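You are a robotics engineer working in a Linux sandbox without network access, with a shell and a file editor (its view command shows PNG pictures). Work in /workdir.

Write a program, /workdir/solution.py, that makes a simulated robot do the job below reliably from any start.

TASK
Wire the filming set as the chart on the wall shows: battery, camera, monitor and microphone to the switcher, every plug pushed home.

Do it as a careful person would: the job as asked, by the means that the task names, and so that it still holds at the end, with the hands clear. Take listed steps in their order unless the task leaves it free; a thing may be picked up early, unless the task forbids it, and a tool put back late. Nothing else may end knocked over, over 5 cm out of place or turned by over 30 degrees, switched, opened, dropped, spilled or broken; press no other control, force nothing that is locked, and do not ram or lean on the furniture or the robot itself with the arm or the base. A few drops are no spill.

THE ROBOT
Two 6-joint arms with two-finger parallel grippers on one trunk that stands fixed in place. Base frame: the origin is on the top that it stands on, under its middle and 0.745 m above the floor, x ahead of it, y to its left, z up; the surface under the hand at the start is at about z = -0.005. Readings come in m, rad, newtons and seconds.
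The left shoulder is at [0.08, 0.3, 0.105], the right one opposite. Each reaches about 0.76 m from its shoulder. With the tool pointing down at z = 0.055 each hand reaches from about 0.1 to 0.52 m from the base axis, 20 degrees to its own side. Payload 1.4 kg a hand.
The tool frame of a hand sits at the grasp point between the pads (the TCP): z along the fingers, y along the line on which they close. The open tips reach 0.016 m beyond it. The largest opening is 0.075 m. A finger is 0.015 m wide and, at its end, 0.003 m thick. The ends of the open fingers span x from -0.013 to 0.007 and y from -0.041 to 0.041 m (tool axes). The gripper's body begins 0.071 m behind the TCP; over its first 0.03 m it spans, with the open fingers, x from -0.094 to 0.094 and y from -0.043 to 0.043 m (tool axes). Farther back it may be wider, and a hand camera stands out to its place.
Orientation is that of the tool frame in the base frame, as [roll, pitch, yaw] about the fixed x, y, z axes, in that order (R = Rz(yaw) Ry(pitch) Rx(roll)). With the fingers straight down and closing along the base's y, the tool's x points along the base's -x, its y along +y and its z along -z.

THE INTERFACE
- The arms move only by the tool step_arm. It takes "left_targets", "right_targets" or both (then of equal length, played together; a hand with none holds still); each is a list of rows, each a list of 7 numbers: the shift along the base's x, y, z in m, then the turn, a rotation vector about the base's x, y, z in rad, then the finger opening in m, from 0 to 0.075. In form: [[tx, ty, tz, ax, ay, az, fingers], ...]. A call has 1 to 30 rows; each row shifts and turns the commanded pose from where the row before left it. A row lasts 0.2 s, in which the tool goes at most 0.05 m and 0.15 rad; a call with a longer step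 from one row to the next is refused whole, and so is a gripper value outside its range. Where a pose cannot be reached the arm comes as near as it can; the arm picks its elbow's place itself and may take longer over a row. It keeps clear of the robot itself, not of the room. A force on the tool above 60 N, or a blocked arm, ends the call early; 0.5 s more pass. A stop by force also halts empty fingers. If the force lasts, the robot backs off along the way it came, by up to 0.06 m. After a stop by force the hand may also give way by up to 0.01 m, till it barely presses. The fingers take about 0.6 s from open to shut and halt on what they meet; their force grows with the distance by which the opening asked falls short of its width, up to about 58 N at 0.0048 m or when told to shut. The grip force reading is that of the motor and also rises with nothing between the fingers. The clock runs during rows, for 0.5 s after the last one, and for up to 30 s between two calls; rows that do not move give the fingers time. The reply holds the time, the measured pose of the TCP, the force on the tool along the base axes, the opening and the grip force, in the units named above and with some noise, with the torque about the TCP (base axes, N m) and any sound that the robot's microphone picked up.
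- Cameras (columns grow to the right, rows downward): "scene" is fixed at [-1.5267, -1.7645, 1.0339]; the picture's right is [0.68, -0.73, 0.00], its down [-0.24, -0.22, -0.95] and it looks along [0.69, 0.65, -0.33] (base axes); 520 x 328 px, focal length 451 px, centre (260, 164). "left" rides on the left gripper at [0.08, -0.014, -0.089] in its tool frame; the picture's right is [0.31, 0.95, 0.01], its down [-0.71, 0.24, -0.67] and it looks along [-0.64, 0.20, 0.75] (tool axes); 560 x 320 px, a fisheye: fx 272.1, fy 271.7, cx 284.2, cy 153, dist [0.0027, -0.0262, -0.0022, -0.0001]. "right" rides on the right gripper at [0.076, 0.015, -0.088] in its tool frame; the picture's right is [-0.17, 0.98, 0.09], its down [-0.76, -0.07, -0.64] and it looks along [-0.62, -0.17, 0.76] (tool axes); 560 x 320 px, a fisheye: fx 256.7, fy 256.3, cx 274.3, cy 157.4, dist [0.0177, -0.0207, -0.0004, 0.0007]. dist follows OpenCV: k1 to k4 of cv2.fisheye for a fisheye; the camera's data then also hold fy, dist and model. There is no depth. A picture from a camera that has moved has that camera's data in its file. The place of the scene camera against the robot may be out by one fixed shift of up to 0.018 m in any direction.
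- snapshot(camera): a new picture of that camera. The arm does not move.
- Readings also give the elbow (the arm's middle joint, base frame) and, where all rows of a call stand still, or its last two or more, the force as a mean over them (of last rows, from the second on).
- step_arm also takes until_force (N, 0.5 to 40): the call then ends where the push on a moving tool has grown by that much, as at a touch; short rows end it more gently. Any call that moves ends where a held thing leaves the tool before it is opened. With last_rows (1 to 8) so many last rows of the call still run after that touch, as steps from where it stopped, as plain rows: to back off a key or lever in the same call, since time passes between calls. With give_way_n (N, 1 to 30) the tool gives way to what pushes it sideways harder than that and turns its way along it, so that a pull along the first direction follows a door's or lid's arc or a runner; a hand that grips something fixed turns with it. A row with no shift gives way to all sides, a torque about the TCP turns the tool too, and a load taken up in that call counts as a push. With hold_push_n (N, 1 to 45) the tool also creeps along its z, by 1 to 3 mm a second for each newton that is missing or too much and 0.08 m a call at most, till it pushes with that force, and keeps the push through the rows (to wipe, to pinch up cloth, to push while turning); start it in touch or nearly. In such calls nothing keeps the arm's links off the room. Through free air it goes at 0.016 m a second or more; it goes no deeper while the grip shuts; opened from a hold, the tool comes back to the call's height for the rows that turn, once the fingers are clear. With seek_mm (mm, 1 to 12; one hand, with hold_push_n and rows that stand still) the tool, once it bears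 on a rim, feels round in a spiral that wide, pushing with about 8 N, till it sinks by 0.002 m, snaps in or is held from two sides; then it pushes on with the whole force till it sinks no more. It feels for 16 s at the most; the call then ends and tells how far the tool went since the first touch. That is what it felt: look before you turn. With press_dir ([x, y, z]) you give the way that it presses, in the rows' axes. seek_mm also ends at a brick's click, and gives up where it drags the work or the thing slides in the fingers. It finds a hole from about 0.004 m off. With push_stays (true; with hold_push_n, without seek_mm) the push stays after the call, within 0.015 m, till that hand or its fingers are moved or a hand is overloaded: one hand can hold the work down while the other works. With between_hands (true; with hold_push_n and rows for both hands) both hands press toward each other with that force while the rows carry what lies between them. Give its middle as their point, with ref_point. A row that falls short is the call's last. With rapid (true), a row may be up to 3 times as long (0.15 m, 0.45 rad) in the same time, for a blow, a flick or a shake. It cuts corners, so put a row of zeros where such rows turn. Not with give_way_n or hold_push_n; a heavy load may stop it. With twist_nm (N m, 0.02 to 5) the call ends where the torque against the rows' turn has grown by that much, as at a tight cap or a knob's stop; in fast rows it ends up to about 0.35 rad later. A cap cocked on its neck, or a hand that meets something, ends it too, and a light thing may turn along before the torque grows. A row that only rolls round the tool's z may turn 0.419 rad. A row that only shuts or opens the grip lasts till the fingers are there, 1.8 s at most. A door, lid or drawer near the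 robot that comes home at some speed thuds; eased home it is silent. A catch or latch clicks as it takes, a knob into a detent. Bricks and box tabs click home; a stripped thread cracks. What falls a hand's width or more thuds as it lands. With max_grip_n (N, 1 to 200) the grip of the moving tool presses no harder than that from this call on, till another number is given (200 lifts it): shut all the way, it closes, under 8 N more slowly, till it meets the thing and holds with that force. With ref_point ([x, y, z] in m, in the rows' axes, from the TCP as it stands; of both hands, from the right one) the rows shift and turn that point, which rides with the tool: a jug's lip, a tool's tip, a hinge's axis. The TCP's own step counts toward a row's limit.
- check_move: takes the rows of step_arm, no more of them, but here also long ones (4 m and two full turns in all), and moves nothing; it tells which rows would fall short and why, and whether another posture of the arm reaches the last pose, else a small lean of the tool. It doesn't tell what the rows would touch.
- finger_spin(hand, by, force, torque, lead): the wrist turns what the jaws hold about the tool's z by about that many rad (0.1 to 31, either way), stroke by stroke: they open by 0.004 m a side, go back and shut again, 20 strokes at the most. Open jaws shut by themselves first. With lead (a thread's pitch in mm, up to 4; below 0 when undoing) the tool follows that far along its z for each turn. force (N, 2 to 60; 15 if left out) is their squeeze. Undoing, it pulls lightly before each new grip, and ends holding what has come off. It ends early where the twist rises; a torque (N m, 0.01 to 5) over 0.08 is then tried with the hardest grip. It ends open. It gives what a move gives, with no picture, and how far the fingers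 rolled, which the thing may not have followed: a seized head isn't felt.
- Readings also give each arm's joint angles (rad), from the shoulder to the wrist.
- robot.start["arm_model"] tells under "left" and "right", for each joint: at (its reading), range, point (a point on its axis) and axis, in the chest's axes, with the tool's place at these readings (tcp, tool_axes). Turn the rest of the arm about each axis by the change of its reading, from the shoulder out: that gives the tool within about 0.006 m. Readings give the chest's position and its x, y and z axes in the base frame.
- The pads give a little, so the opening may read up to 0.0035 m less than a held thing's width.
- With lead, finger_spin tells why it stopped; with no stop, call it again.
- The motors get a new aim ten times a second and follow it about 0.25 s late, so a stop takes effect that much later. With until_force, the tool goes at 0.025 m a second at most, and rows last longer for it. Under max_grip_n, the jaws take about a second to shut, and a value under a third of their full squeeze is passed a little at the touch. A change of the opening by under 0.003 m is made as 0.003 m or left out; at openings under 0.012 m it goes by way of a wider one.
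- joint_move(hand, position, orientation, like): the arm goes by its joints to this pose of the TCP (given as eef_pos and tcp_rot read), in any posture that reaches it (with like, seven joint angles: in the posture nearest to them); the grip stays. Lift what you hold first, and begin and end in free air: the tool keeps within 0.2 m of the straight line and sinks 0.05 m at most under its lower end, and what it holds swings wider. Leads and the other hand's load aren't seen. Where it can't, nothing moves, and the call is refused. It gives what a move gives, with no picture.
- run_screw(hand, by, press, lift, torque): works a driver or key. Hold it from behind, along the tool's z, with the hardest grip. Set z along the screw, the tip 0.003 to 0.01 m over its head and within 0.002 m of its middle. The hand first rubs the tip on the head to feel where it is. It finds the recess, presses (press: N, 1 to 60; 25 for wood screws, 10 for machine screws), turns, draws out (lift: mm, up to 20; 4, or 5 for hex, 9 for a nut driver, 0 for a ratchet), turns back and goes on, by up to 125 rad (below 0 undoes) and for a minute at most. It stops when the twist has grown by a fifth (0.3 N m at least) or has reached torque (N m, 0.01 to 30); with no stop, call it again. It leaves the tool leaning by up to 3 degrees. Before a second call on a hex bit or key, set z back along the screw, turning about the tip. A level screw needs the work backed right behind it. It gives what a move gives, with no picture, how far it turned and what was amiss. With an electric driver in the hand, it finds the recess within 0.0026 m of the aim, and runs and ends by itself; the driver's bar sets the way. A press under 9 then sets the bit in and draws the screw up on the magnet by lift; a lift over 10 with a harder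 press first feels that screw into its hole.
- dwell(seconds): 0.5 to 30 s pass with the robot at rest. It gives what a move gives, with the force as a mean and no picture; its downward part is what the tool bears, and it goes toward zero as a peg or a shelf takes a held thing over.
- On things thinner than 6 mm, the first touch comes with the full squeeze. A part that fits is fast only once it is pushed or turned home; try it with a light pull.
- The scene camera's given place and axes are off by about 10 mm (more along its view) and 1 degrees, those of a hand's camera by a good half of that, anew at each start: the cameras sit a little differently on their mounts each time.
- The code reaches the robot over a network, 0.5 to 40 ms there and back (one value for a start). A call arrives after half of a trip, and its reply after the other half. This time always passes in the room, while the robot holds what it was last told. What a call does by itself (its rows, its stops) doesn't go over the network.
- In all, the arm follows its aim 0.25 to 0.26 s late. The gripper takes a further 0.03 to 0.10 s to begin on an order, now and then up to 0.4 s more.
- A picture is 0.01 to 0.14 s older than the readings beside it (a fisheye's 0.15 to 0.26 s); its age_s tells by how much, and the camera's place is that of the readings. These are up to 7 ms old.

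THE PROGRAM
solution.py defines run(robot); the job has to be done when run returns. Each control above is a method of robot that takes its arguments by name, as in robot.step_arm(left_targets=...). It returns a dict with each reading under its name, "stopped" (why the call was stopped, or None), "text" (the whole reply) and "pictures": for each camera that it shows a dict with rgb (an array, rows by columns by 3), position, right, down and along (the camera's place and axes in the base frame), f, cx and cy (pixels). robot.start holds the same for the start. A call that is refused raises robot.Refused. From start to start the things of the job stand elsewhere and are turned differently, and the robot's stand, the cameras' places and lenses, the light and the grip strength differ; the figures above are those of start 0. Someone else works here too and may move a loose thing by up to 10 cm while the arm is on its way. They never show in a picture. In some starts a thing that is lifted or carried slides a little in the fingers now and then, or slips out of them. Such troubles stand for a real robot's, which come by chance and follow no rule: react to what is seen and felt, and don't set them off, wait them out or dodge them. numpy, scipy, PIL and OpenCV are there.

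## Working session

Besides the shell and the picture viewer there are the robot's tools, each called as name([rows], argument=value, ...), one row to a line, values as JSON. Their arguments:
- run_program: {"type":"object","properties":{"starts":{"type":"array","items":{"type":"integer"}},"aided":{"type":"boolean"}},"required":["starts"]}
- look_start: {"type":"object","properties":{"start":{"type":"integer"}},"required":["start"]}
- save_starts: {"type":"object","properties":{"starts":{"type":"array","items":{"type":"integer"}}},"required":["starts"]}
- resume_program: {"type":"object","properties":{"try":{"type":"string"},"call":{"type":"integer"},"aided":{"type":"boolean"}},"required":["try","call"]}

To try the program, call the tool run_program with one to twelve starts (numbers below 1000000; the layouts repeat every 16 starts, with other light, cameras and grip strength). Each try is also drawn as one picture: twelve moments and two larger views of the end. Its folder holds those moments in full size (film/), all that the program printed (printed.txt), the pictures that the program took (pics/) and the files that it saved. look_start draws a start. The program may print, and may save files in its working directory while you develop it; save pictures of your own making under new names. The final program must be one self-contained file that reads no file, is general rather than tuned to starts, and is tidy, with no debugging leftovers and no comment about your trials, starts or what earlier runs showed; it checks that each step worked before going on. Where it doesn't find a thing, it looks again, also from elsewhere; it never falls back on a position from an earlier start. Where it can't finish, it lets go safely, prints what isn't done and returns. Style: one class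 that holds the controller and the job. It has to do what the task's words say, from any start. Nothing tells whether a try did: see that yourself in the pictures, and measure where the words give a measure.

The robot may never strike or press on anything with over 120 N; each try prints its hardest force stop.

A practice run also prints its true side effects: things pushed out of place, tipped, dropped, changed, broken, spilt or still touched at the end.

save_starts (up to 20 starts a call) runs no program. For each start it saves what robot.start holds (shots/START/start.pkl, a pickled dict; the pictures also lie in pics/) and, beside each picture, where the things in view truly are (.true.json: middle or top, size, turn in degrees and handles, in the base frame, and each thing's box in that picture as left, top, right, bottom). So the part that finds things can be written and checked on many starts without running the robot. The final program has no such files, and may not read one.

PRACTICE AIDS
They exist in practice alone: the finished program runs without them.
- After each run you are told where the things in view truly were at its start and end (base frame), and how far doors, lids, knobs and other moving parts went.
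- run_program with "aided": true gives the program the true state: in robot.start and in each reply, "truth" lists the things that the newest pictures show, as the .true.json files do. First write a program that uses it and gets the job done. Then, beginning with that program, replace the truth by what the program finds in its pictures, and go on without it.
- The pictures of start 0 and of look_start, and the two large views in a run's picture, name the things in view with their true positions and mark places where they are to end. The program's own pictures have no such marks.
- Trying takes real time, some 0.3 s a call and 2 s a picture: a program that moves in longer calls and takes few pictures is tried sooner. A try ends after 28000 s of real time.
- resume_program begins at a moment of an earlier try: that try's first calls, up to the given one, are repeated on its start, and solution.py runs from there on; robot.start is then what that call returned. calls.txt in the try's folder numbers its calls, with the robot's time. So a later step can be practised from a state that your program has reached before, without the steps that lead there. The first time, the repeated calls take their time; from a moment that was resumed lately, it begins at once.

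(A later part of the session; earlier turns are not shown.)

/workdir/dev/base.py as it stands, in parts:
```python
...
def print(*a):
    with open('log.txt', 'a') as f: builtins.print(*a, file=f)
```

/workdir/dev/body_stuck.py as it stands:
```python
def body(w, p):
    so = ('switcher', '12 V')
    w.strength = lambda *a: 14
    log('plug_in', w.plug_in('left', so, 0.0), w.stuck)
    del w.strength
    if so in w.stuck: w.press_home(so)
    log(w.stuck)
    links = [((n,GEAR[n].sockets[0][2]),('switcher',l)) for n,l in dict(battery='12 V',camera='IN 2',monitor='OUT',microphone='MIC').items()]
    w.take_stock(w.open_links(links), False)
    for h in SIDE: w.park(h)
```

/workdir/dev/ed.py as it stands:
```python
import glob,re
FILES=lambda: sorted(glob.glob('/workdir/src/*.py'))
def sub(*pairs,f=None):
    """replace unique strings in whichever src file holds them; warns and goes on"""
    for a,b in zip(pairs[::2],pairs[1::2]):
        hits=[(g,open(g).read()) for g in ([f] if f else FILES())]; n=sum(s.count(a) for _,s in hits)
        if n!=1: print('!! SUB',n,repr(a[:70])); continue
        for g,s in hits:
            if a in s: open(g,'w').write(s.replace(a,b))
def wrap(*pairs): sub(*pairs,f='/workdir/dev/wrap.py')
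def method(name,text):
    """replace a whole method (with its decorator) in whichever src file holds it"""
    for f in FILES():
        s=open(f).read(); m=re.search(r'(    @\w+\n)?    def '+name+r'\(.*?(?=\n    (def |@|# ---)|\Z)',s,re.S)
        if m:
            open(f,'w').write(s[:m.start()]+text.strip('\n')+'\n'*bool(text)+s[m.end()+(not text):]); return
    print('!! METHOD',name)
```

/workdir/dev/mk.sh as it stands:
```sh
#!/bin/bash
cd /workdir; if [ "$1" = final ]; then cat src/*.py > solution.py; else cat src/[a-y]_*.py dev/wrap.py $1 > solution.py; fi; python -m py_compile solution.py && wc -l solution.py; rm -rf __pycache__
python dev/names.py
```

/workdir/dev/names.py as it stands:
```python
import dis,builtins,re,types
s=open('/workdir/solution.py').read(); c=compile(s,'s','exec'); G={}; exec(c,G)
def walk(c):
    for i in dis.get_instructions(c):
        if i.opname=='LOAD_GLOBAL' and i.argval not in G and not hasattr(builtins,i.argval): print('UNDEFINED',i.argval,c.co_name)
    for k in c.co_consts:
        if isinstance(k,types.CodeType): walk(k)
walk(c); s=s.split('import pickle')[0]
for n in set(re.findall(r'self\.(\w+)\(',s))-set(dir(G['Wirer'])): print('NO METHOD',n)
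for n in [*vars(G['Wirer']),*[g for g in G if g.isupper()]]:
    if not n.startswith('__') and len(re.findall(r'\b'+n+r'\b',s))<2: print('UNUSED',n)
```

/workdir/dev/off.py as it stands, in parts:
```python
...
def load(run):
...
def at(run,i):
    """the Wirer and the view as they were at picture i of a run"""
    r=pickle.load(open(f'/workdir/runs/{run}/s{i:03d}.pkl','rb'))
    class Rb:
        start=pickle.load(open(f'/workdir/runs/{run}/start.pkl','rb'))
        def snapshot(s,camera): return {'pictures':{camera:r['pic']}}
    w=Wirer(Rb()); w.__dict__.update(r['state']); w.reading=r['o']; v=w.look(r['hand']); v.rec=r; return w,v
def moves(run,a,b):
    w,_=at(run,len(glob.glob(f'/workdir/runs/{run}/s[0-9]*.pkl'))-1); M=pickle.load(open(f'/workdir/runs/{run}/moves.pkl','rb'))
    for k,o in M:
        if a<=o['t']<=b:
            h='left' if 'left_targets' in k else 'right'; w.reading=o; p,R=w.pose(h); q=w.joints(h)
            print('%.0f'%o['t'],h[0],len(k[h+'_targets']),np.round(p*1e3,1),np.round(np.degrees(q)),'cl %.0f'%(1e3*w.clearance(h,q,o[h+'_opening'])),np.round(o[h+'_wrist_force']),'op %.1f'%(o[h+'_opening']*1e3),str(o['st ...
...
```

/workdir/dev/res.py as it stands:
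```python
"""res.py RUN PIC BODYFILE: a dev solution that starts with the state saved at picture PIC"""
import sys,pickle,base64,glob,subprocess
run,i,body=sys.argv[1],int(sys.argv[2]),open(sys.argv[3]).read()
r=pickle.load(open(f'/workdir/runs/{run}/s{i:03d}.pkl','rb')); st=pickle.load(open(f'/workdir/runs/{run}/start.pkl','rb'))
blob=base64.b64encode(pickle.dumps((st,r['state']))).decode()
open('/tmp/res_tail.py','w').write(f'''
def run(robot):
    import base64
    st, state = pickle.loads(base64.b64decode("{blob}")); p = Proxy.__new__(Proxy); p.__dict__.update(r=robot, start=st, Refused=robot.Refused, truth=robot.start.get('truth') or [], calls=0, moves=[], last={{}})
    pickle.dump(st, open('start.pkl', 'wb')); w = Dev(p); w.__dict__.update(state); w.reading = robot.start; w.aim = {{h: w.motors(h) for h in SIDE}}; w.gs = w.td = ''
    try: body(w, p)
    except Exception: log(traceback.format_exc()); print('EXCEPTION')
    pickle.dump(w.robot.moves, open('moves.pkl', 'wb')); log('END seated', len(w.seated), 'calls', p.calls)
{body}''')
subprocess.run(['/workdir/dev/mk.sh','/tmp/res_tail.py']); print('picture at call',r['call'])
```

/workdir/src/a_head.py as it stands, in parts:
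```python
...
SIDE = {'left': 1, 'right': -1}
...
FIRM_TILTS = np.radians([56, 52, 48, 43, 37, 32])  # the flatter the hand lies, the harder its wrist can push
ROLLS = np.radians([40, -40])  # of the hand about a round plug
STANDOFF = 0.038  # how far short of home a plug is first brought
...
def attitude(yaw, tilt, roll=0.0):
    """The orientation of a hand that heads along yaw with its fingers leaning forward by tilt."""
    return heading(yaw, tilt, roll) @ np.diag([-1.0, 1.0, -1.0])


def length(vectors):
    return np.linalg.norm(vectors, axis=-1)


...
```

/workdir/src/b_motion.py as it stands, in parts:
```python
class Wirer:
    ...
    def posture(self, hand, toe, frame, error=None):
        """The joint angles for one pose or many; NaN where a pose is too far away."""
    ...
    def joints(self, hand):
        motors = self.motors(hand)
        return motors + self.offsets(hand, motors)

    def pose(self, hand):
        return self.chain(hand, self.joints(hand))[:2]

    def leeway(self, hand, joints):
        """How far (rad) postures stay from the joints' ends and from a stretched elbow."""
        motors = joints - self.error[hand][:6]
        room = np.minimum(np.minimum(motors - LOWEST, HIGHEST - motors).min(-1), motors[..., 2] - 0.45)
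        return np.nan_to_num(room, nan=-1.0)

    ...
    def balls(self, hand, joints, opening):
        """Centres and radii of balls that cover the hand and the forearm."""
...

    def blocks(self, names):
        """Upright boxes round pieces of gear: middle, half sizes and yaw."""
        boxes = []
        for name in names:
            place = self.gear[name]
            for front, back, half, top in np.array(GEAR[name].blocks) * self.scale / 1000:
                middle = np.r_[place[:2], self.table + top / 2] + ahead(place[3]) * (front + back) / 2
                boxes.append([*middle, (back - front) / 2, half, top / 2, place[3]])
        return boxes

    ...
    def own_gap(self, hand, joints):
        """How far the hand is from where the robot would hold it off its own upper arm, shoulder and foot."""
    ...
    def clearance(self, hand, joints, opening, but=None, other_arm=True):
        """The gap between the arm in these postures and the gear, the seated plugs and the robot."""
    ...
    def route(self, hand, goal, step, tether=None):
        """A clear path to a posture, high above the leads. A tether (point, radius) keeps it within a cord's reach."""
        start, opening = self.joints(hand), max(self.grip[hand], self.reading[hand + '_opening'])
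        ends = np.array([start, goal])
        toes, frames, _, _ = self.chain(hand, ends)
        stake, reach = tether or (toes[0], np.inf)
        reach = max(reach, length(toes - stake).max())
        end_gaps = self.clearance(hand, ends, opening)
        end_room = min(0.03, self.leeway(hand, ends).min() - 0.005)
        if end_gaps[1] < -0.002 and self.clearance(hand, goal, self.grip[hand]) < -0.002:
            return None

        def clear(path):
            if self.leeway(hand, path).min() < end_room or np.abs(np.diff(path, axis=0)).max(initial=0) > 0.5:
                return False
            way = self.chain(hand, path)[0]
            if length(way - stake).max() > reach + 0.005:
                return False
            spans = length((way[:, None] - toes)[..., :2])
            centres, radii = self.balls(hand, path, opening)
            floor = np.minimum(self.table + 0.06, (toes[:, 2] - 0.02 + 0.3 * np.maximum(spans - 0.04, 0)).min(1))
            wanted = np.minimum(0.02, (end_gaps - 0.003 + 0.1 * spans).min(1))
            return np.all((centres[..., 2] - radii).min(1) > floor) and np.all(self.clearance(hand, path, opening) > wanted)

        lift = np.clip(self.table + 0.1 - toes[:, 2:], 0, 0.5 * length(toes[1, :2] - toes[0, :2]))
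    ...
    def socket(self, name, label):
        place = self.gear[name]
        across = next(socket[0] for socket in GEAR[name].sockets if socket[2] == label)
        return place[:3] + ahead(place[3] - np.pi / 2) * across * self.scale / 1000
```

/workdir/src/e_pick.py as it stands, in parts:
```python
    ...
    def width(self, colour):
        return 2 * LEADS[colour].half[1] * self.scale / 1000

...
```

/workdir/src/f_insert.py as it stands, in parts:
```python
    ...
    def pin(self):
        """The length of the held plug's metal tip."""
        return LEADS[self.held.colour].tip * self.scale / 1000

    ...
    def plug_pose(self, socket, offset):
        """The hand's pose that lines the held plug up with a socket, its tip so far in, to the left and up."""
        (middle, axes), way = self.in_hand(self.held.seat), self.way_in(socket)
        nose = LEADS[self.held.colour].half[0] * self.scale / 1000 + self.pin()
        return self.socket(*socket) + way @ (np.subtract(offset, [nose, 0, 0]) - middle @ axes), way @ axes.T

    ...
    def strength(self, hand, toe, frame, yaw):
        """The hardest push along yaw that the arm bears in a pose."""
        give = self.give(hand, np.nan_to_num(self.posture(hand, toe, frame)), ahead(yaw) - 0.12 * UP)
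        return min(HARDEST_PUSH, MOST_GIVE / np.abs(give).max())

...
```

```bash
cd /workdir; cat runs/035_start37/log.txt | cut -c1-300; cat runs/035_start37/push.txt | cut -c1-150
```

```text
    #0 q0.66 sight1[-0.4 -0.9 -0.2] #1 q0.66[-4.5 0.6 1.0]<-0 1> push [-0.4 0.2 -0.0]<0 0>  14[4.6 0.7 1.4][5.7 0.4 0.4]<0 1>F[-15 1 2]
    after  sight1[-0.0 0.2 0.0] sight1[-0.0 -0.0 -0.0] [0.0 -0.2 0.1] true [5.7 0.4 0.4]<0 1>
    after  sight1[-10.7 0.1 0.1] sight1[0.1 0.0 0.1] [-0.5 -0.1 2.9] true [4.6 0.3 1.1]<-3 -2>
    push [4.6 0.3 1.1]<-3 -2>  14[17.4 9.6 4.4][3.6 -0.3 0.6]<-3 -10>F[-13 2 3]
plug_in True {('switcher', '12 V')}
    NO TRAVEL #4 left [388 255 76] [362 250 65] <-18 -31 153 4 18 -13> at [388 255 76] press_home
    NO TRAVEL #4 left [388 255 76] [364 227 57] <-43 -5 143 7 58 -5> at [388 255 76] press_home
    NO TRAVEL #4 left [388 255 76] [362 250 65] <-18 -31 153 4 18 -13> at [388 255 76] press_home
    NO TRAVEL #4 left [388 255 76] [364 227 57] <-43 -5 143 7 58 -5> at [388 255 76] press_home
  PRESS_HOME #4 ('switcher', '12 V') False 
{('switcher', '12 V')}
 search #7 y[196 318]<87>1.01 y[267 -124]<-77>0.99
END seated 6 calls 48
('switcher', '12 V')
  21
  [-5.0 -0.9 -0.3] true[-0.4 0.2 -0.0]<0 0>
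  2[-0.8 -0.0 0.1][2.6 -0.2 -0.0]<0 0>F[-3 1 -0]
  4[-0.4 0.1 0.3][2.6 -0.2 -0.0]<0 0>F[-6 -0 4]
  6[0.0 0.1 0.5][2.6 -0.2 -0.0]<0 0>F[-5 -0 0]
  8[1.2 0.4 1.3][3.7 0.7 1.0]<0 0>F[-8 1 1]
  10[2.5 0.8 1.8][4.7 0.6 1.0]<0 0>F[-9 1 2]
  12[4.0 0.8 1.3][5.7 0.4 1.0]<0 0>F[-14 0 2]
  14[4.5 0.7 1.0][5.7 0.4 0.4]<0 1>F[-17 0 4]
  14[4.6 0.7 1.4][5.7 0.4 0.4]<0 1>F[-15 1 2]
  0[1.8 0.9 0.3][5.7 0.4 0.4]<0 1>F[0 -2 -1]
('switcher', '12 V')
  39
  [0.0 0.0 0.0] true[4.6 0.3 1.1]<-3 -2>
  2[0.6 0.7 0.1][4.6 0.3 1.1]<-3 -2>F[2 -1 -4]
  4[1.0 1.0 0.9][4.6 0.3 0.6]<-3 -3>F[1 -1 -5]
  6[1.5 1.4 0.8][4.6 0.3 0.6]<-3 -3>F[-4 -1 -2]
  8[2.3 1.3 1.4][4.5 -0.1 1.2]<-4 -4>F[-5 0 -3]
  10[8.2 3.8 4.0][2.9 -1.4 0.4]<-2 -8>F[-1 0 -6]
  10[13.7 6.2 4.5][4.2 -0.9 0.6]<-1 -10>F[-5 2 -3]
  10[16.2 8.3 4.3][2.6 -0.3 0.6]<-1 -10>F[-11 0 5]
  10[16.4 9.4 4.3][2.6 0.2 0.1]<-2 -11>F[-10 -1 3]
  12[16.9 9.4 4.5][2.6 -0.2 0.1]<-3 -11>F[-14 1 4]
  14[17.2 9.5 4.3][3.6 -0.3 0.6]<-3 -10>F[-13 0 7]
  14[17.4 9.6 4.5][3.6 -0.3 0.6]<-3 -10>F[-13 0 3]
  14[17.4 9.6 4.4][3.6 -0.3 0.6]<-3 -10>F[-17 1 4]
  14[17.4 9.6 4.4][3.6 -0.3 0.6]<-3 -10>F[-13 2 3]
  0[14.5 9.6 3.8][3.6 -0.3 0.6]<-3 -10>F[4 -2 -5]
```

```bash
cd /workdir/dev; cat > t49.py <<'E'
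from off import *
w,v=at('035_start37',4)
M=pickle.load(open('/workdir/runs/035_start37/moves.pkl','rb'))
for k,o in M:
    w.reading=o
    if length(w.pose('left')[0]-[.388,.255,.076])<.002: break
print(w.pose('left')[0],o['left_opening'],w.gear['switcher'],w.seated)
so=('switcher','12 V'); colour=w.seated.pop(so); hand='left'; yaw=w.gear['switcher'][3]
leans=[lean for hand in SIDE for roll in (0,*ROLLS) for lean in w.leans(hand,so,colour,[roll],FIRM_TILTS)]
for hand,roll,tilt in leans:
    w.held=Record(colour=colour,width=w.width(colour),tilt=tilt,roll=roll,seat=np.zeros(6)); w.grip[hand]=w.held.width+.014
    p=w.plug_pose(so,[w.pin()-STANDOFF,0,.04]); q=w.posture(hand,*p); s=w.joints(hand)
    print(hand,np.degrees([roll,tilt]),p[0]*1e3,'cl',1e3*w.clearance(hand,np.array([s,q]),w.grip[hand]),'own',1e3*w.own_gap(hand,np.array([s,q])),w.leeway(hand,np.array([s,q])),w.route(hand,q,.04) is not None,w.strength(hand,w.socket(*so),attitude(yaw,tilt,roll),yaw))
E
python t49.py
```

```text
[0.39 0.25 0.08] 0.0237 [0.43 0.15 0.03 0.07] {('camera', 'VIDEO'): 'blue', ('switcher', 'IN 2'): 'blue', ('monitor', 'VIDEO'): 'red', ('switcher', 'OUT'): 'red', ('battery', '12 V'): 'white', ('switcher', '12 V'): 'white'}
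left [ 0. 56.] [362.08 249.71  65.14] cl [26.2  52.02] own [120.52  69.  ] [0.84 0.38] False 38.442891030887395
left [ 0. 52.] [362.08 249.71  65.14] cl [26.2 51.3] own [120.52  75.42] [0.84 0.45] True 35.179844705291764
left [ 0. 48.] [362.08 249.71  65.14] cl [26.2  50.61] own [120.52  82.88] [0.84 0.52] True 32.568771080980305
left [ 0. 43.] [362.08 249.71  65.14] cl [26.2  49.79] own [120.52  88.56] [0.84 0.61] True 29.98857554311793
left [ 0. 37.] [362.08 249.71  65.14] cl [26.2 48.9] own [120.52  94.77] [0.84 0.72] True 27.636594607875
left [ 0. 32.] [362.08 249.71  65.14] cl [26.2  48.24] own [120.52 101.77] [0.84 0.81] True 26.144570407241048
left [40. 56.] [363.66 227.27  56.96] cl [26.2  37.41] own [120.52  60.1 ] [0.84 0.52] False 40
left [40. 52.] [363.66 227.27  56.96] cl [26.2  36.96] own [120.52  64.94] [0.84 0.53] False 40
left [40. 48.] [363.66 227.27  56.96] cl [26.2  36.06] own [120.52  71.08] [0.84 0.55] True 40
left [40. 43.] [363.66 227.27  56.96] cl [26.2  35.02] own [120.52  80.29] [0.84 0.59] True 38.35711217727774
left [40. 37.] [363.66 227.27  56.96] cl [26.2  33.89] own [120.52  93.06] [0.84 0.63] True 35.105653990034305
left [-40.  56.] [360.49 272.15  56.96] cl [26.2  32.35] own [120.52  67.41] [0.84 0.2 ] True 40
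left [-40.  52.] [360.49 272.15  56.96] cl [26.2  38.37] own [120.52  67.82] [0.84 0.28] True 40
left [-40.  48.] [360.49 272.15  56.96] cl [26.2 37.8] own [120.52  66.59] [0.84 0.35] True 40
right [40. 56.] [363.66 227.27  56.96] cl [ 37.98 -16.31] own [ 37.98 372.51] [0.09 0.88] False 40
right [40. 52.] [363.66 227.27  56.96] cl [ 37.98 -16.99] own [ 37.98 368.86] [0.09 0.96] False 40
right [40. 48.] [363.66 227.27  56.96] cl [ 37.98 -20.92] own [ 37.98 361.52] [0.09 0.96] False 40
right [40. 43.] [363.66 227.27  56.96] cl [ 37.98 -24.57] own [ 37.98 351.01] [0.09 0.97] False 40
right [40. 37.] [363.66 227.27  56.96] cl [ 37.98 -26.25] own [ 37.98 336.51] [0.09 0.98] False 38.69716654825982
```

```bash
cd /workdir/dev; cat > e23.py <<'E'
from ed import *
sub('''            centres, radii = self.balls(hand, path, opening)
            floor = np.minimum(self.table + 0.06, (toes[:, 2] - 0.02 + 0.3 * np.maximum(spans - 0.04, 0)).min(1))
            wanted = np.minimum(0.02, (end_gaps - 0.003 + 0.1 * spans).min(1))
            return np.all((centres[..., 2] - radii).min(1) > floor) and np.all(self.clearance(hand, path, opening) > wanted)
''','''            floor = np.minimum(self.table + 0.06, (end_floors + 0.3 * np.maximum(spans - 0.04, 0)).min(1))
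            wanted = np.minimum(0.02, (end_gaps - 0.003 + 0.1 * spans).min(1))
            return np.all(self.lowest(hand, path, opening) > floor) and np.all(self.clearance(hand, path, opening) > wanted)
''','''        end_room = min(''','''        end_floors = np.minimum(toes[:, 2] - 0.02, self.lowest(hand, ends, opening) - 0.008)
        end_room = min(''','''    def blocks(self, names):
''','''    def lowest(self, hand, joints, opening):
        centres, radii = self.balls(hand, joints, opening)
        return (centres[..., 2] - radii).min(-1)

    def blocks(self, names):
''')
E
python e23.py; python t49.py | cut -c1-100 | head -8; cd ..; python dev/res.py 033_start37 63 dev/body_stuck.py
```

```text
[0.39 0.25 0.08] 0.0237 [0.43 0.15 0.03 0.07] {('camera', 'VIDEO'): 'blue', ('switcher', 'IN 2'): 'b
left [ 0. 56.] [362.08 249.71  65.14] cl [26.2  52.02] own [120.52  69.  ] [0.84 0.38] True 38.44289
left [ 0. 52.] [362.08 249.71  65.14] cl [26.2 51.3] own [120.52  75.42] [0.84 0.45] True 35.1798447
left [ 0. 48.] [362.08 249.71  65.14] cl [26.2  50.61] own [120.52  82.88] [0.84 0.52] True 32.56877
left [ 0. 43.] [362.08 249.71  65.14] cl [26.2  49.79] own [120.52  88.56] [0.84 0.61] True 29.98857
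left [ 0. 37.] [362.08 249.71  65.14] cl [26.2 48.9] own [120.52  94.77] [0.84 0.72] True 27.6365946
left [ 0. 32.] [362.08 249.71  65.14] cl [26.2  48.24] own [120.52 101.77] [0.84 0.81] True 26.14457
left [40. 56.] [363.66 227.27  56.96] cl [26.2  37.41] own [120.52  60.1 ] [0.84 0.52] True 40
1939 solution.py
picture at call 336
```

resume_program(try="033_start37", call=336, aided=true)

```text
start 37: the program ran to its end; ended at 693 s after 71 calls; force stops 0; side effects: none; picture: runs/036_start37/film.png
truly, at the start (base frame, m): yellow lead middle [0.214, 0.097, -0.007]; yellow plug middle [0.2, 0.325, -0.003], turned -3.0 degrees; yellow plug middle [0.268, -0.128, -0.003], turned -164.0 degrees; red lead middle [0.266, 0.202, -0.007]; red plug middle [0.249, 0.414, -0.004], turned -35.0 degrees; red plug middle [0.279, -0.018, -0.004], turned -177.0 degrees; white lead middle [0.322, 0.049, -0.007]; white plug middle [0.308, 0.269, -0.003], turned 5.0 degrees; white plug middle [0.341, -0.171, -0.003], turned -173.0 degrees; blue lead middle [0.343, 0.132, -0.006]; blue plug middle [0.305, 0.345, -0.004], turned -10.0 degrees; blue plug middle [0.404, -0.08, -0.004], turned -172.0 degrees; microphone middle [0.513, -0.226, 0.096], turned -111.0 degrees; switcher middle [0.497, 0.153, 0.03], turned -83.0 degrees; camera middle [0.449, 0.358, 0.064], turned -90.0 degrees; monitor middle [0.523, -0.07, 0.088], turned -83.0 degrees
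truly, at the end (base frame, m): yellow lead middle [0.214, 0.097, -0.007]; yellow plug middle [0.2, 0.325, -0.003], turned -3.0 degrees; yellow plug middle [0.268, -0.128, -0.003], turned -164.0 degrees; red lead middle [0.333, -0.001, 0.01]; red plug middle [0.424, 0.129, 0.031], turned -87.0 degrees; red plug middle [0.449, -0.079, 0.031], turned -81.0 degrees; white lead middle [0.299, 0.363, 0.01]; white plug middle [0.384, 0.487, 0.031], turned -83.0 degrees; white plug middle [0.41, 0.253, 0.033], turned -87.0 degrees; blue lead middle [0.318, 0.258, 0.01]; blue plug middle [0.4, 0.348, 0.031], turned -87.0 degrees; blue plug middle [0.42, 0.168, 0.032], turned -81.0 degrees; small fountain tier middle [0.272, 0.585, 0.005], turned -128.0 degrees; camera middle [0.478, 0.356, 0.064], turned -83.0 degrees; battery middle [0.462, 0.496, 0.065], turned -83.0 degrees; large fountain tier middle [0.188, 0.736, 0.009], turned -81.0 degrees
```

```bash
cd /workdir; cat runs/036_start37/log.txt | cut -c1-300; tail -22 runs/036_start37/push.txt | cut -c1-150
```

```text
    #0 q0.66 sight1[0.2 -0.1 -0.0] #1 q0.66[-4.3 0.6 0.9]<-0 1> push [0.8 2.0 1.0]<0 0>  14[4.7 0.4 0.7][5.6 0.4 0.9]<0 2>F[-15 -1 2]
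    after  sight1[-0.8 0.2 0.1] sight1[-0.0 -0.0 -0.0] [0.9 -0.2 -0.4] true [5.6 0.4 0.9]<0 2>
    after  sight1[-10.3 0.3 -0.3] sight1[0.2 -0.0 0.0] [-0.3 -0.3 2.1] true [4.6 -0.1 0.5]<-4 -1>
    push [4.6 -0.1 0.5]<-4 -1>  14[16.9 9.6 5.2][3.6 -0.3 0.6]<-3 -10>F[-12 0 4]
plug_in True {('switcher', '12 V')}
    ! 60 snap None ['push', 'push', 'press', 'press']
    sight1[7.1 0.5 0.1] push [4.6 0.3 0.4]<-5 -8> SNAP 24[8.5 0.5 0.5][7.9 -0.8 0.2]<-3 -4>F[-9 -0 -1]
  PRESS_HOME #6 ('switcher', '12 V') True  shut[11.7]
set()
 search #9 y[197 318]<87>1.01 y[266 -124]<-78>1.00
END seated 6 calls 71
  10[16.0 8.7 4.8][3.6 -0.9 1.0]<-2 -9>F[-12 1 4]
  12[16.4 9.3 5.1][3.6 -0.3 0.6]<-3 -10>F[-14 1 5]
  14[16.9 9.5 5.6][3.6 -0.3 0.6]<-3 -10>F[-11 -1 2]
  14[16.9 9.6 5.2][3.6 -0.3 0.6]<-3 -10>F[-15 -0 5]
  14[16.9 9.6 5.2][3.6 -0.3 0.6]<-3 -10>F[-12 -0 4]
  14[16.9 9.6 5.2][3.6 -0.3 0.6]<-3 -10>F[-12 0 4]
  0[13.3 8.5 4.5][5.5 0.7 0.6]<-4 -10>F[2 -1 -5]
('switcher', '12 V')
  61
  [0.0 0.0 0.0] true[4.6 0.3 0.4]<-5 -8>
  2[0.1 -0.1 -0.0][4.6 0.3 0.4]<-5 -8>F[-6 0 3]
  4[0.5 0.6 0.1][5.6 0.2 0.4]<-5 -8>F[-11 1 5]
  6[0.7 0.4 0.4][5.6 0.2 0.4]<-5 -8>F[-8 -0 2]
  8[2.0 0.4 0.7][2.7 -0.7 0.4]<-4 -8>F[-6 -1 0]
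  10[2.2 0.6 0.8][2.7 -0.7 0.4]<-4 -8>F[-13 1 5]
  12[3.4 0.7 1.0][3.7 -0.8 0.4]<-4 -8>F[-19 0 5]
  14[4.0 0.8 0.6][4.8 -0.9 0.9]<-4 -7>F[-21 -1 6]
  16[4.5 0.8 0.9][4.8 -0.9 0.9]<-4 -7>F[-21 -1 4]
  18[5.0 0.8 0.8][4.9 -0.4 0.3]<-3 -6>F[-25 0 6]
  20[5.4 0.7 0.8][4.9 -0.4 0.8]<-3 -5>F[-21 0 2]
  24[8.5 0.5 0.5][7.9 -0.8 0.2]<-3 -4>F[-9 -0 -1]
  0[5.7 -0.1 -2.3][6.9 -0.7 0.2]<-3 -4>F[4 -1 0]
```

```bash
cd /workdir; dev/mk.sh; cp -r src keep/src036; OMP_NUM_THREADS=1 timeout 500 python dev/mock.py 027_start6 60 8 2>&1 | tail -5 | cut -c1-200
```

```text
1921 solution.py
 search #55 w[341 -257]<-115>0.98 w[428 168]<60>0.89 r[250 -87]<-99>1.03 r[230 330]<114>1.02 b[461 36]<-7>0.15 y[147 251]<120>0.96 y[152 -192]<-96>0.9
DO call 156 #55 t0 left blue [363 54] <-19> way <0 32> cord10? haul [155 57]<-180> cost 6.6
  take False  None
  ==> -
mock took 114 s
```

run_program(starts=[29,45,41,37,25,18,24,28], aided=true)

```text
start 29: the program ran to its end; ended at 942 s after 532 calls; force stops 0; side effects: none; picture: runs/037_start29/film.png
truly, at the start (base frame, m): yellow lead middle [0.204, -0.177, -0.005]; yellow plug middle [0.255, -0.403, -0.001], turned -163.0 degrees; red lead middle [0.216, -0.046, -0.004]; red plug middle [0.237, 0.175, -0.002], turned 0.0 degrees; red plug middle [0.182, -0.266, -0.002], turned 170.0 degrees; white lead middle [0.305, -0.017, -0.005]; white plug middle [0.353, 0.2, -0.001], turned -8.0 degrees; white plug middle [0.245, -0.23, -0.001], turned 166.0 degrees; blue lead middle [0.341, 0.068, -0.004]; blue plug middle [0.347, 0.285, -0.002], turned -32.0 degrees; blue plug middle [0.327, -0.151, -0.002], turned 160.0 degrees; battery middle [0.522, 0.318, 0.07], turned -130.0 degrees; monitor middle [0.431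, -0.277, 0.095], turned -97.0 degrees; camera middle [0.502, 0.159, 0.069], turned -99.0 degrees; microphone middle [0.377, -0.451, 0.103], turned -158.0 degrees; small fountain tier middle [0.34, 0.455, 0.007], turned -157.0 degrees
truly, at the end (base frame, m): yellow lead middle [0.276, -0.237, 0.025]; yellow plug middle [0.395, -0.094, 0.036], turned -99.0 degrees; yellow plug middle [0.341, -0.411, 0.036], turned -98.0 degrees; red lead middle [0.271, -0.131, 0.011]; red plug middle [0.355, -0.262, 0.035], turned -100.0 degrees; white lead middle [0.328, 0.205, 0.015]; white plug middle [0.449, 0.29, 0.035], turned -100.0 degrees; white plug middle [0.414, 0.081, 0.035], turned -100.0 degrees; blue lead middle [0.304, 0.089, 0.012]; blue plug middle [0.429, 0.172, 0.035], turned -100.0 degrees; small fountain tier middle [0.34, 0.455, 0.007], turned -157.0 degrees; microphone middle [0.412, -0.421, 0.103], turned -98.0 degrees; monitor middle [0.437, -0.276, 0.095], turned -100.0 degrees; large fountain tier middle [0.366, 0.651, 0.011], turned -53.0 degrees; battery middle [0.53, 0.276, 0.07], turned -100.0 degrees

start 45: the program ran to its end; ended at 974 s after 557 calls; force stops 0; side effects: none; picture: runs/037_start45/film.png
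truly, at the start (base frame, m): yellow lead middle [0.204, -0.177, -0.005]; yellow plug middle [0.138, 0.047, -0.001], turned 19.0 degrees; yellow plug middle [0.253, -0.404, -0.001], turned -165.0 degrees; red lead middle [0.217, -0.046, -0.004]; red plug middle [0.237, 0.175, -0.002], turned 1.0 degrees; red plug middle [0.182, -0.266, -0.002], turned 169.0 degrees; white lead middle [0.307, -0.02, -0.005]; white plug middle [0.339, 0.199, -0.001], turned 4.0 degrees; white plug middle [0.246, -0.232, -0.001], turned 165.0 degrees; blue lead middle [0.343, 0.064, -0.004]; blue plug middle [0.348, 0.277, -0.002], turned -38.0 degrees; blue plug middle [0.322, -0.15, -0.002], turned 151.0 degrees; battery middle [0.522, 0.318, 0.07], turned -130.0 degrees; monitor middle [0.431, -0.277, 0.095], turned -97.0 degrees; camera middle [0.502, 0.159, 0.069], turned -99.0 degrees; microphone middle [0.377, -0.451, 0.103], turned -158.0 degrees
truly, at the end (base frame, m): yellow lead middle [0.275, -0.232, 0.022]; yellow plug middle [0.394, -0.094, 0.036], turned -99.0 degrees; yellow plug middle [0.34, -0.407, 0.036], turned -102.0 degrees; red lead middle [0.27, -0.134, 0.011]; red plug middle [0.392, -0.049, 0.035], turned -99.0 degrees; red plug middle [0.35, -0.266, 0.035], turned -98.0 degrees; white lead middle [0.329, 0.204, 0.013]; white plug middle [0.448, 0.289, 0.036], turned -99.0 degrees; white plug middle [0.414, 0.08, 0.035], turned -99.0 degrees; blue lead middle [0.324, 0.112, 0.013]; blue plug middle [0.429, 0.172, 0.035], turned -100.0 degrees; blue plug middle [0.399, -0.006, 0.035], turned -99.0 degrees; small fountain tier middle [0.34, 0.455, 0.007], turned -157.0 degrees; microphone middle [0.41, -0.421, 0.103], turned -101.0 degrees; monitor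 middle [0.431, -0.277, 0.095], turned -97.0 degrees; large fountain tier middle [0.366, 0.651, 0.011], turned -53.0 degrees

start 41: the program ran to its end; ended at 1245 s after 671 calls; force stops 0; side effects: none; picture: runs/037_start41/film.png
truly, at the start (base frame, m): yellow lead middle [0.14, -0.156, -0.005]; yellow plug middle [0.145, -0.381, -0.001], turned 168.0 degrees; red lead middle [0.24, 0.115, -0.005]; red plug middle [0.269, 0.329, -0.001], turned -9.0 degrees; red plug middle [0.192, -0.084, -0.001], turned 126.0 degrees; white lead middle [0.263, -0.01, -0.005]; white plug middle [0.299, 0.207, -0.001], turned -11.0 degrees; white plug middle [0.251, -0.232, -0.001], turned 179.0 degrees; blue lead middle [0.319, -0.016, -0.005]; blue plug middle [0.403, 0.188, -0.001], turned -29.0 degrees; blue plug middle [0.273, -0.233, -0.001], turned 171.0 degrees; battery middle [0.512, 0.287, 0.071], turned -65.0 degrees; monitor middle [0.392, -0.303, 0.095], turned -105.0 degrees; small fountain tier middle [0.448, 0.389, 0.008], turned -82.0 degrees; microphone middle [0.299, -0.421, 0.104], turned -157.0 degrees; camera middle [0.481, 0.125, 0.07], turned -100.0 degrees
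truly, at the end (base frame, m): yellow lead middle [0.236, -0.259, 0.018]; yellow plug middle [0.279, -0.433, 0.036], turned -95.0 degrees; red lead middle [0.238, -0.154, 0.014]; red plug middle [0.364, -0.091, 0.038], turned -104.0 degrees; red plug middle [0.313, -0.281, 0.036], turned -107.0 degrees; white lead middle [0.33, 0.178, 0.014]; white plug middle [0.458, 0.258, 0.036], turned -104.0 degrees; white plug middle [0.399, 0.037, 0.035], turned -105.0 degrees; blue lead middle [0.3, 0.082, 0.013]; blue plug middle [0.426, 0.145, 0.035], turned -107.0 degrees; microphone middle [0.35, -0.439, 0.104], turned -96.0 degrees; monitor middle [0.393, -0.303, 0.095], turned -105.0 degrees; small fountain tier middle [0.448, 0.389, 0.008], turned -82.0 degrees; large fountain tier middle [0.459, 0.529, 0.011], turned -130.0 degrees; battery middle [0.537, 0.237, 0.071], turned -105.0 degrees

start 37: the program ran to its end; ended at 1246 s after 672 calls; force stops 0; side effects: none; picture: runs/037_start37/film.png
truly, at the start (base frame, m): yellow lead middle [0.214, 0.097, -0.007]; yellow plug middle [0.2, 0.325, -0.003], turned -3.0 degrees; yellow plug middle [0.268, -0.128, -0.003], turned -164.0 degrees; red lead middle [0.266, 0.202, -0.007]; red plug middle [0.249, 0.414, -0.004], turned -35.0 degrees; red plug middle [0.279, -0.018, -0.004], turned -177.0 degrees; white lead middle [0.322, 0.049, -0.007]; white plug middle [0.308, 0.269, -0.003], turned 5.0 degrees; white plug middle [0.341, -0.171, -0.003], turned -173.0 degrees; blue lead middle [0.343, 0.132, -0.006]; blue plug middle [0.305, 0.345, -0.004], turned -10.0 degrees; blue plug middle [0.404, -0.08, -0.004], turned -172.0 degrees; microphone middle [0.513, -0.226, 0.096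], turned -111.0 degrees; switcher middle [0.497, 0.153, 0.03], turned -83.0 degrees; camera middle [0.449, 0.358, 0.064], turned -90.0 degrees; monitor middle [0.523, -0.07, 0.088], turned -83.0 degrees
truly, at the end (base frame, m): yellow lead middle [0.363, -0.077, 0.018]; yellow plug middle [0.441, 0.084, 0.032], turned -83.0 degrees; yellow plug middle [0.475, -0.221, 0.032], turned -84.0 degrees; red lead middle [0.302, 0.231, 0.011]; red plug middle [0.4, 0.346, 0.032], turned -85.0 degrees; red plug middle [0.421, 0.166, 0.032], turned -82.0 degrees; white lead middle [0.296, 0.351, 0.008]; white plug middle [0.386, 0.466, 0.031], turned -83.0 degrees; white plug middle [0.411, 0.25, 0.031], turned -83.0 degrees; blue lead middle [0.333, 0.008, 0.009]; blue plug middle [0.426, 0.125, 0.031], turned -84.0 degrees; blue plug middle [0.449, -0.079, 0.031], turned -83.0 degrees; small fountain tier middle [0.272, 0.585, 0.005], turned -128.0 degrees; camera middle [0.478, 0.354, 0.064], turned -83.0 degrees; battery middle [0.465, 0.476, 0.065], turned -83.0 degrees

start 25: the program ran to its end; ended at 1202 s after 646 calls; force stops 0; side effects: none; picture: runs/037_start25/film.png
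truly, at the start (base frame, m): yellow lead middle [0.141, -0.155, -0.005]; yellow plug middle [0.145, -0.382, -0.001], turned 170.0 degrees; red lead middle [0.241, 0.116, -0.005]; red plug middle [0.272, 0.329, -0.001], turned -10.0 degrees; red plug middle [0.187, -0.077, -0.001], turned 119.0 degrees; white lead middle [0.263, -0.009, -0.005]; white plug middle [0.3, 0.208, -0.001], turned -11.0 degrees; white plug middle [0.251, -0.231, -0.001], turned 179.0 degrees; blue lead middle [0.317, -0.017, -0.005]; blue plug middle [0.402, 0.186, -0.001], turned -28.0 degrees; blue plug middle [0.273, -0.235, -0.001], turned 173.0 degrees; battery middle [0.512, 0.287, 0.071], turned -65.0 degrees; monitor middle [0.392, -0.303, 0.095], turned -105.0 degrees; small fountain tier middle [0.448, 0.389, 0.008], turned -82.0 degrees; microphone middle [0.299, -0.421, 0.104], turned -157.0 degrees; camera middle [0.481, 0.125, 0.07], turned -100.0 degrees
truly, at the end (base frame, m): yellow lead middle [0.235, -0.251, 0.02]; yellow plug middle [0.363, -0.136, 0.036], turned -105.0 degrees; yellow plug middle [0.283, -0.432, 0.036], turned -104.0 degrees; red lead middle [0.238, -0.155, 0.013]; red plug middle [0.364, -0.091, 0.037], turned -105.0 degrees; red plug middle [0.313, -0.282, 0.036], turned -106.0 degrees; white lead middle [0.317, 0.176, 0.013]; white plug middle [0.435, 0.261, 0.036], turned -103.0 degrees; white plug middle [0.399, 0.036, 0.036], turned -105.0 degrees; blue lead middle [0.3, 0.079, 0.011]; blue plug middle [0.427, 0.145, 0.035], turned -105.0 degrees; blue plug middle [0.376, -0.048, 0.035], turned -105.0 degrees; microphone middle [0.353, -0.45, 0.104], turned -104.0 degrees; monitor middle [0.393, -0.303, 0.095], turned -105.0 degrees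; small fountain tier middle [0.448, 0.389, 0.008], turned -82.0 degrees; large fountain tier middle [0.459, 0.529, 0.011], turned -130.0 degrees

start 18: the program ran to its end; ended at 1205 s after 651 calls; force stops 0; side effects: none; picture: runs/037_start18/film.png
truly, at the start (base frame, m): yellow lead middle [0.177, -0.106, 0.001]; yellow plug middle [0.157, 0.123, 0.005], turned 14.0 degrees; yellow plug middle [0.162, -0.335, 0.005], turned 178.0 degrees; red lead middle [0.191, 0.092, 0.001]; red plug middle [0.164, 0.305, 0.004], turned 11.0 degrees; red plug middle [0.237, -0.116, 0.004], turned -146.0 degrees; white lead middle [0.355, 0.069, 0.002]; white plug middle [0.243, 0.249, 0.005], turned 55.0 degrees; white plug middle [0.39, -0.144, 0.005], turned -177.0 degrees; blue lead middle [0.33, 0.069, 0.001]; blue plug middle [0.298, 0.282, 0.004], turned 23.0 degrees; blue plug middle [0.297, -0.144, 0.004], turned 172.0 degrees; battery middle [0.438, 0.36, 0.071], turned -106.0 degrees; monitor middle [0.475, -0.222, 0.094], turned -90.0 degrees; camera middle [0.454, 0.21, 0.07], turned -83.0 degrees; microphone middle [0.422, -0.374, 0.102], turned -97.0 degrees
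truly, at the end (base frame, m): yellow lead middle [0.326, -0.209, 0.026]; yellow plug middle [0.414, -0.054, 0.039], turned -89.0 degrees; yellow plug middle [0.415, -0.372, 0.039], turned -90.0 degrees; red lead middle [0.295, 0.115, 0.018]; red plug middle [0.403, 0.215, 0.039], turned -87.0 degrees; red plug middle [0.404, 0.027, 0.039], turned -90.0 degrees; white lead middle [0.295, 0.214, 0.015]; white plug middle [0.397, 0.323, 0.039], turned -89.0 degrees; white plug middle [0.404, 0.109, 0.038], turned -89.0 degrees; blue lead middle [0.3, -0.109, 0.016]; blue plug middle [0.404, -0.014, 0.038], turned -88.0 degrees; blue plug middle [0.404, -0.223, 0.038], turned -87.0 degrees; small fountain tier middle [0.318, 0.437, 0.013], turned -57.0 degrees; battery middle [0.474, 0.325, 0.071], turned -89.0 degrees; microphone middle [0.482, -0.372, 0.102], turned -90.0 degrees; large fountain tier middle [0.258, 0.67, 0.016], turned -128.0 degrees

start 24: the program ran to its end; ended at 1032 s after 555 calls; force stops 0; side effects: none; picture: runs/037_start24/film.png
truly, at the start (base frame, m): yellow lead middle [0.244, -0.018, -0.003]; yellow plug middle [0.176, 0.201, 0.001], turned 16.0 degrees; yellow plug middle [0.253, -0.238, 0.001], turned 162.0 degrees; red lead middle [0.287, 0.039, -0.002]; red plug middle [0.26, 0.25, 0.0], turned 5.0 degrees; red plug middle [0.219, -0.142, 0.001], turned 128.0 degrees; white lead middle [0.306, -0.045, 0.0]; white plug middle [0.352, 0.168, 0.001], turned -23.0 degrees; white plug middle [0.311, -0.265, 0.001], turned 177.0 degrees; blue lead middle [0.358, 0.074, -0.003]; blue plug middle [0.316, 0.282, 0.0], turned 39.0 degrees; blue plug middle [0.391, -0.144, 0.0], turned -162.0 degrees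; camera middle [0.439, 0.31, 0.07], turned -48.0 degrees; microphone middle [0.443, -0.328, 0.102], turned -147.0 degrees; battery middle [0.412, 0.442, 0.071], turned -52.0 degrees; monitor middle [0.487, -0.171, 0.094], turned -86.0 degrees
truly, at the end (base frame, m): yellow lead middle [0.326, -0.181, 0.022]; yellow plug middle [0.41, -0.02, 0.037], turned -86.0 degrees; yellow plug middle [0.429, -0.33, 0.037], turned -84.0 degrees; red lead middle [0.277, 0.158, 0.014]; red plug middle [0.351, 0.247, 0.036], turned -88.0 degrees; red plug middle [0.395, 0.064, 0.036], turned -86.0 degrees; white lead middle [0.28, 0.245, 0.013]; white plug middle [0.375, 0.371, 0.036], turned -85.0 degrees; white plug middle [0.389, 0.149, 0.036], turned -87.0 degrees; blue lead middle [0.3, -0.069, 0.012]; blue plug middle [0.397, 0.021, 0.036], turned -85.0 degrees; blue plug middle [0.407, -0.176, 0.036], turned -87.0 degrees; small fountain tier middle [0.225, 0.513, 0.009], turned -138.0 degrees; battery middle [0.455, 0.376, 0.071], turned -86.0 degrees; camera middle [0.433, 0.252, 0.07], turned -86.0 degrees; microphone middle [0.498, -0.322, 0.102], turned -84.0 degrees

start 28: the program ran to its end; ended at 1237 s after 666 calls; force stops 0; side effects: none; picture: runs/037_start28/film.png
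truly, at the start (base frame, m): yellow lead middle [0.237, -0.091, -0.002]; yellow plug middle [0.197, 0.133, 0.002], turned 22.0 degrees; yellow plug middle [0.226, -0.317, 0.002], turned -173.0 degrees; red lead middle [0.314, 0.062, 0.001]; red plug middle [0.266, 0.273, 0.001], turned 28.0 degrees; red plug middle [0.328, -0.153, 0.003], turned -179.0 degrees; white lead middle [0.348, -0.089, 0.001]; white plug middle [0.316, 0.123, 0.003], turned -1.0 degrees; white plug middle [0.408, -0.299, 0.002], turned -177.0 degrees; blue lead middle [0.358, 0.059, -0.002]; blue plug middle [0.357, 0.274, 0.001], turned 11.0 degrees; blue plug middle [0.385, -0.136, 0.001], turned -160.0 degrees; battery middle [0.357, 0.38, 0.068], turned -90.0 degrees; camera middle [0.434, 0.249, 0.067], turned -87.0 degrees; microphone middle [0.542, -0.329, 0.099], turned -107.0 degrees; monitor middle [0.537, -0.168, 0.091], turned -80.0 degrees
truly, at the end (base frame, m): yellow lead middle [0.384, -0.184, 0.02]; yellow plug middle [0.453, -0.023, 0.036], turned -80.0 degrees; yellow plug middle [0.502, -0.326, 0.036], turned -81.0 degrees; red lead middle [0.347, -0.082, 0.014]; red plug middle [0.436, 0.015, 0.036], turned -80.0 degrees; red plug middle [0.468, -0.179, 0.036], turned -83.0 degrees; white lead middle [0.309, 0.215, 0.016]; white plug middle [0.381, 0.355, 0.036], turned -80.0 degrees; white plug middle [0.417, 0.136, 0.035], turned -80.0 degrees; blue lead middle [0.323, 0.132, 0.014]; blue plug middle [0.398, 0.24, 0.035], turned -84.0 degrees; blue plug middle [0.43, 0.056, 0.035], turned -80.0 degrees; small fountain tier middle [0.305, 0.483, 0.01], turned -139.0 degrees; battery middle [0.456, 0.368, 0.068], turned -81.0 degrees; camera middle [0.474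, 0.251, 0.067], turned -81.0 degrees; fountain crown middle [0.431, 0.536, 0.009], turned -36.0 degrees
```

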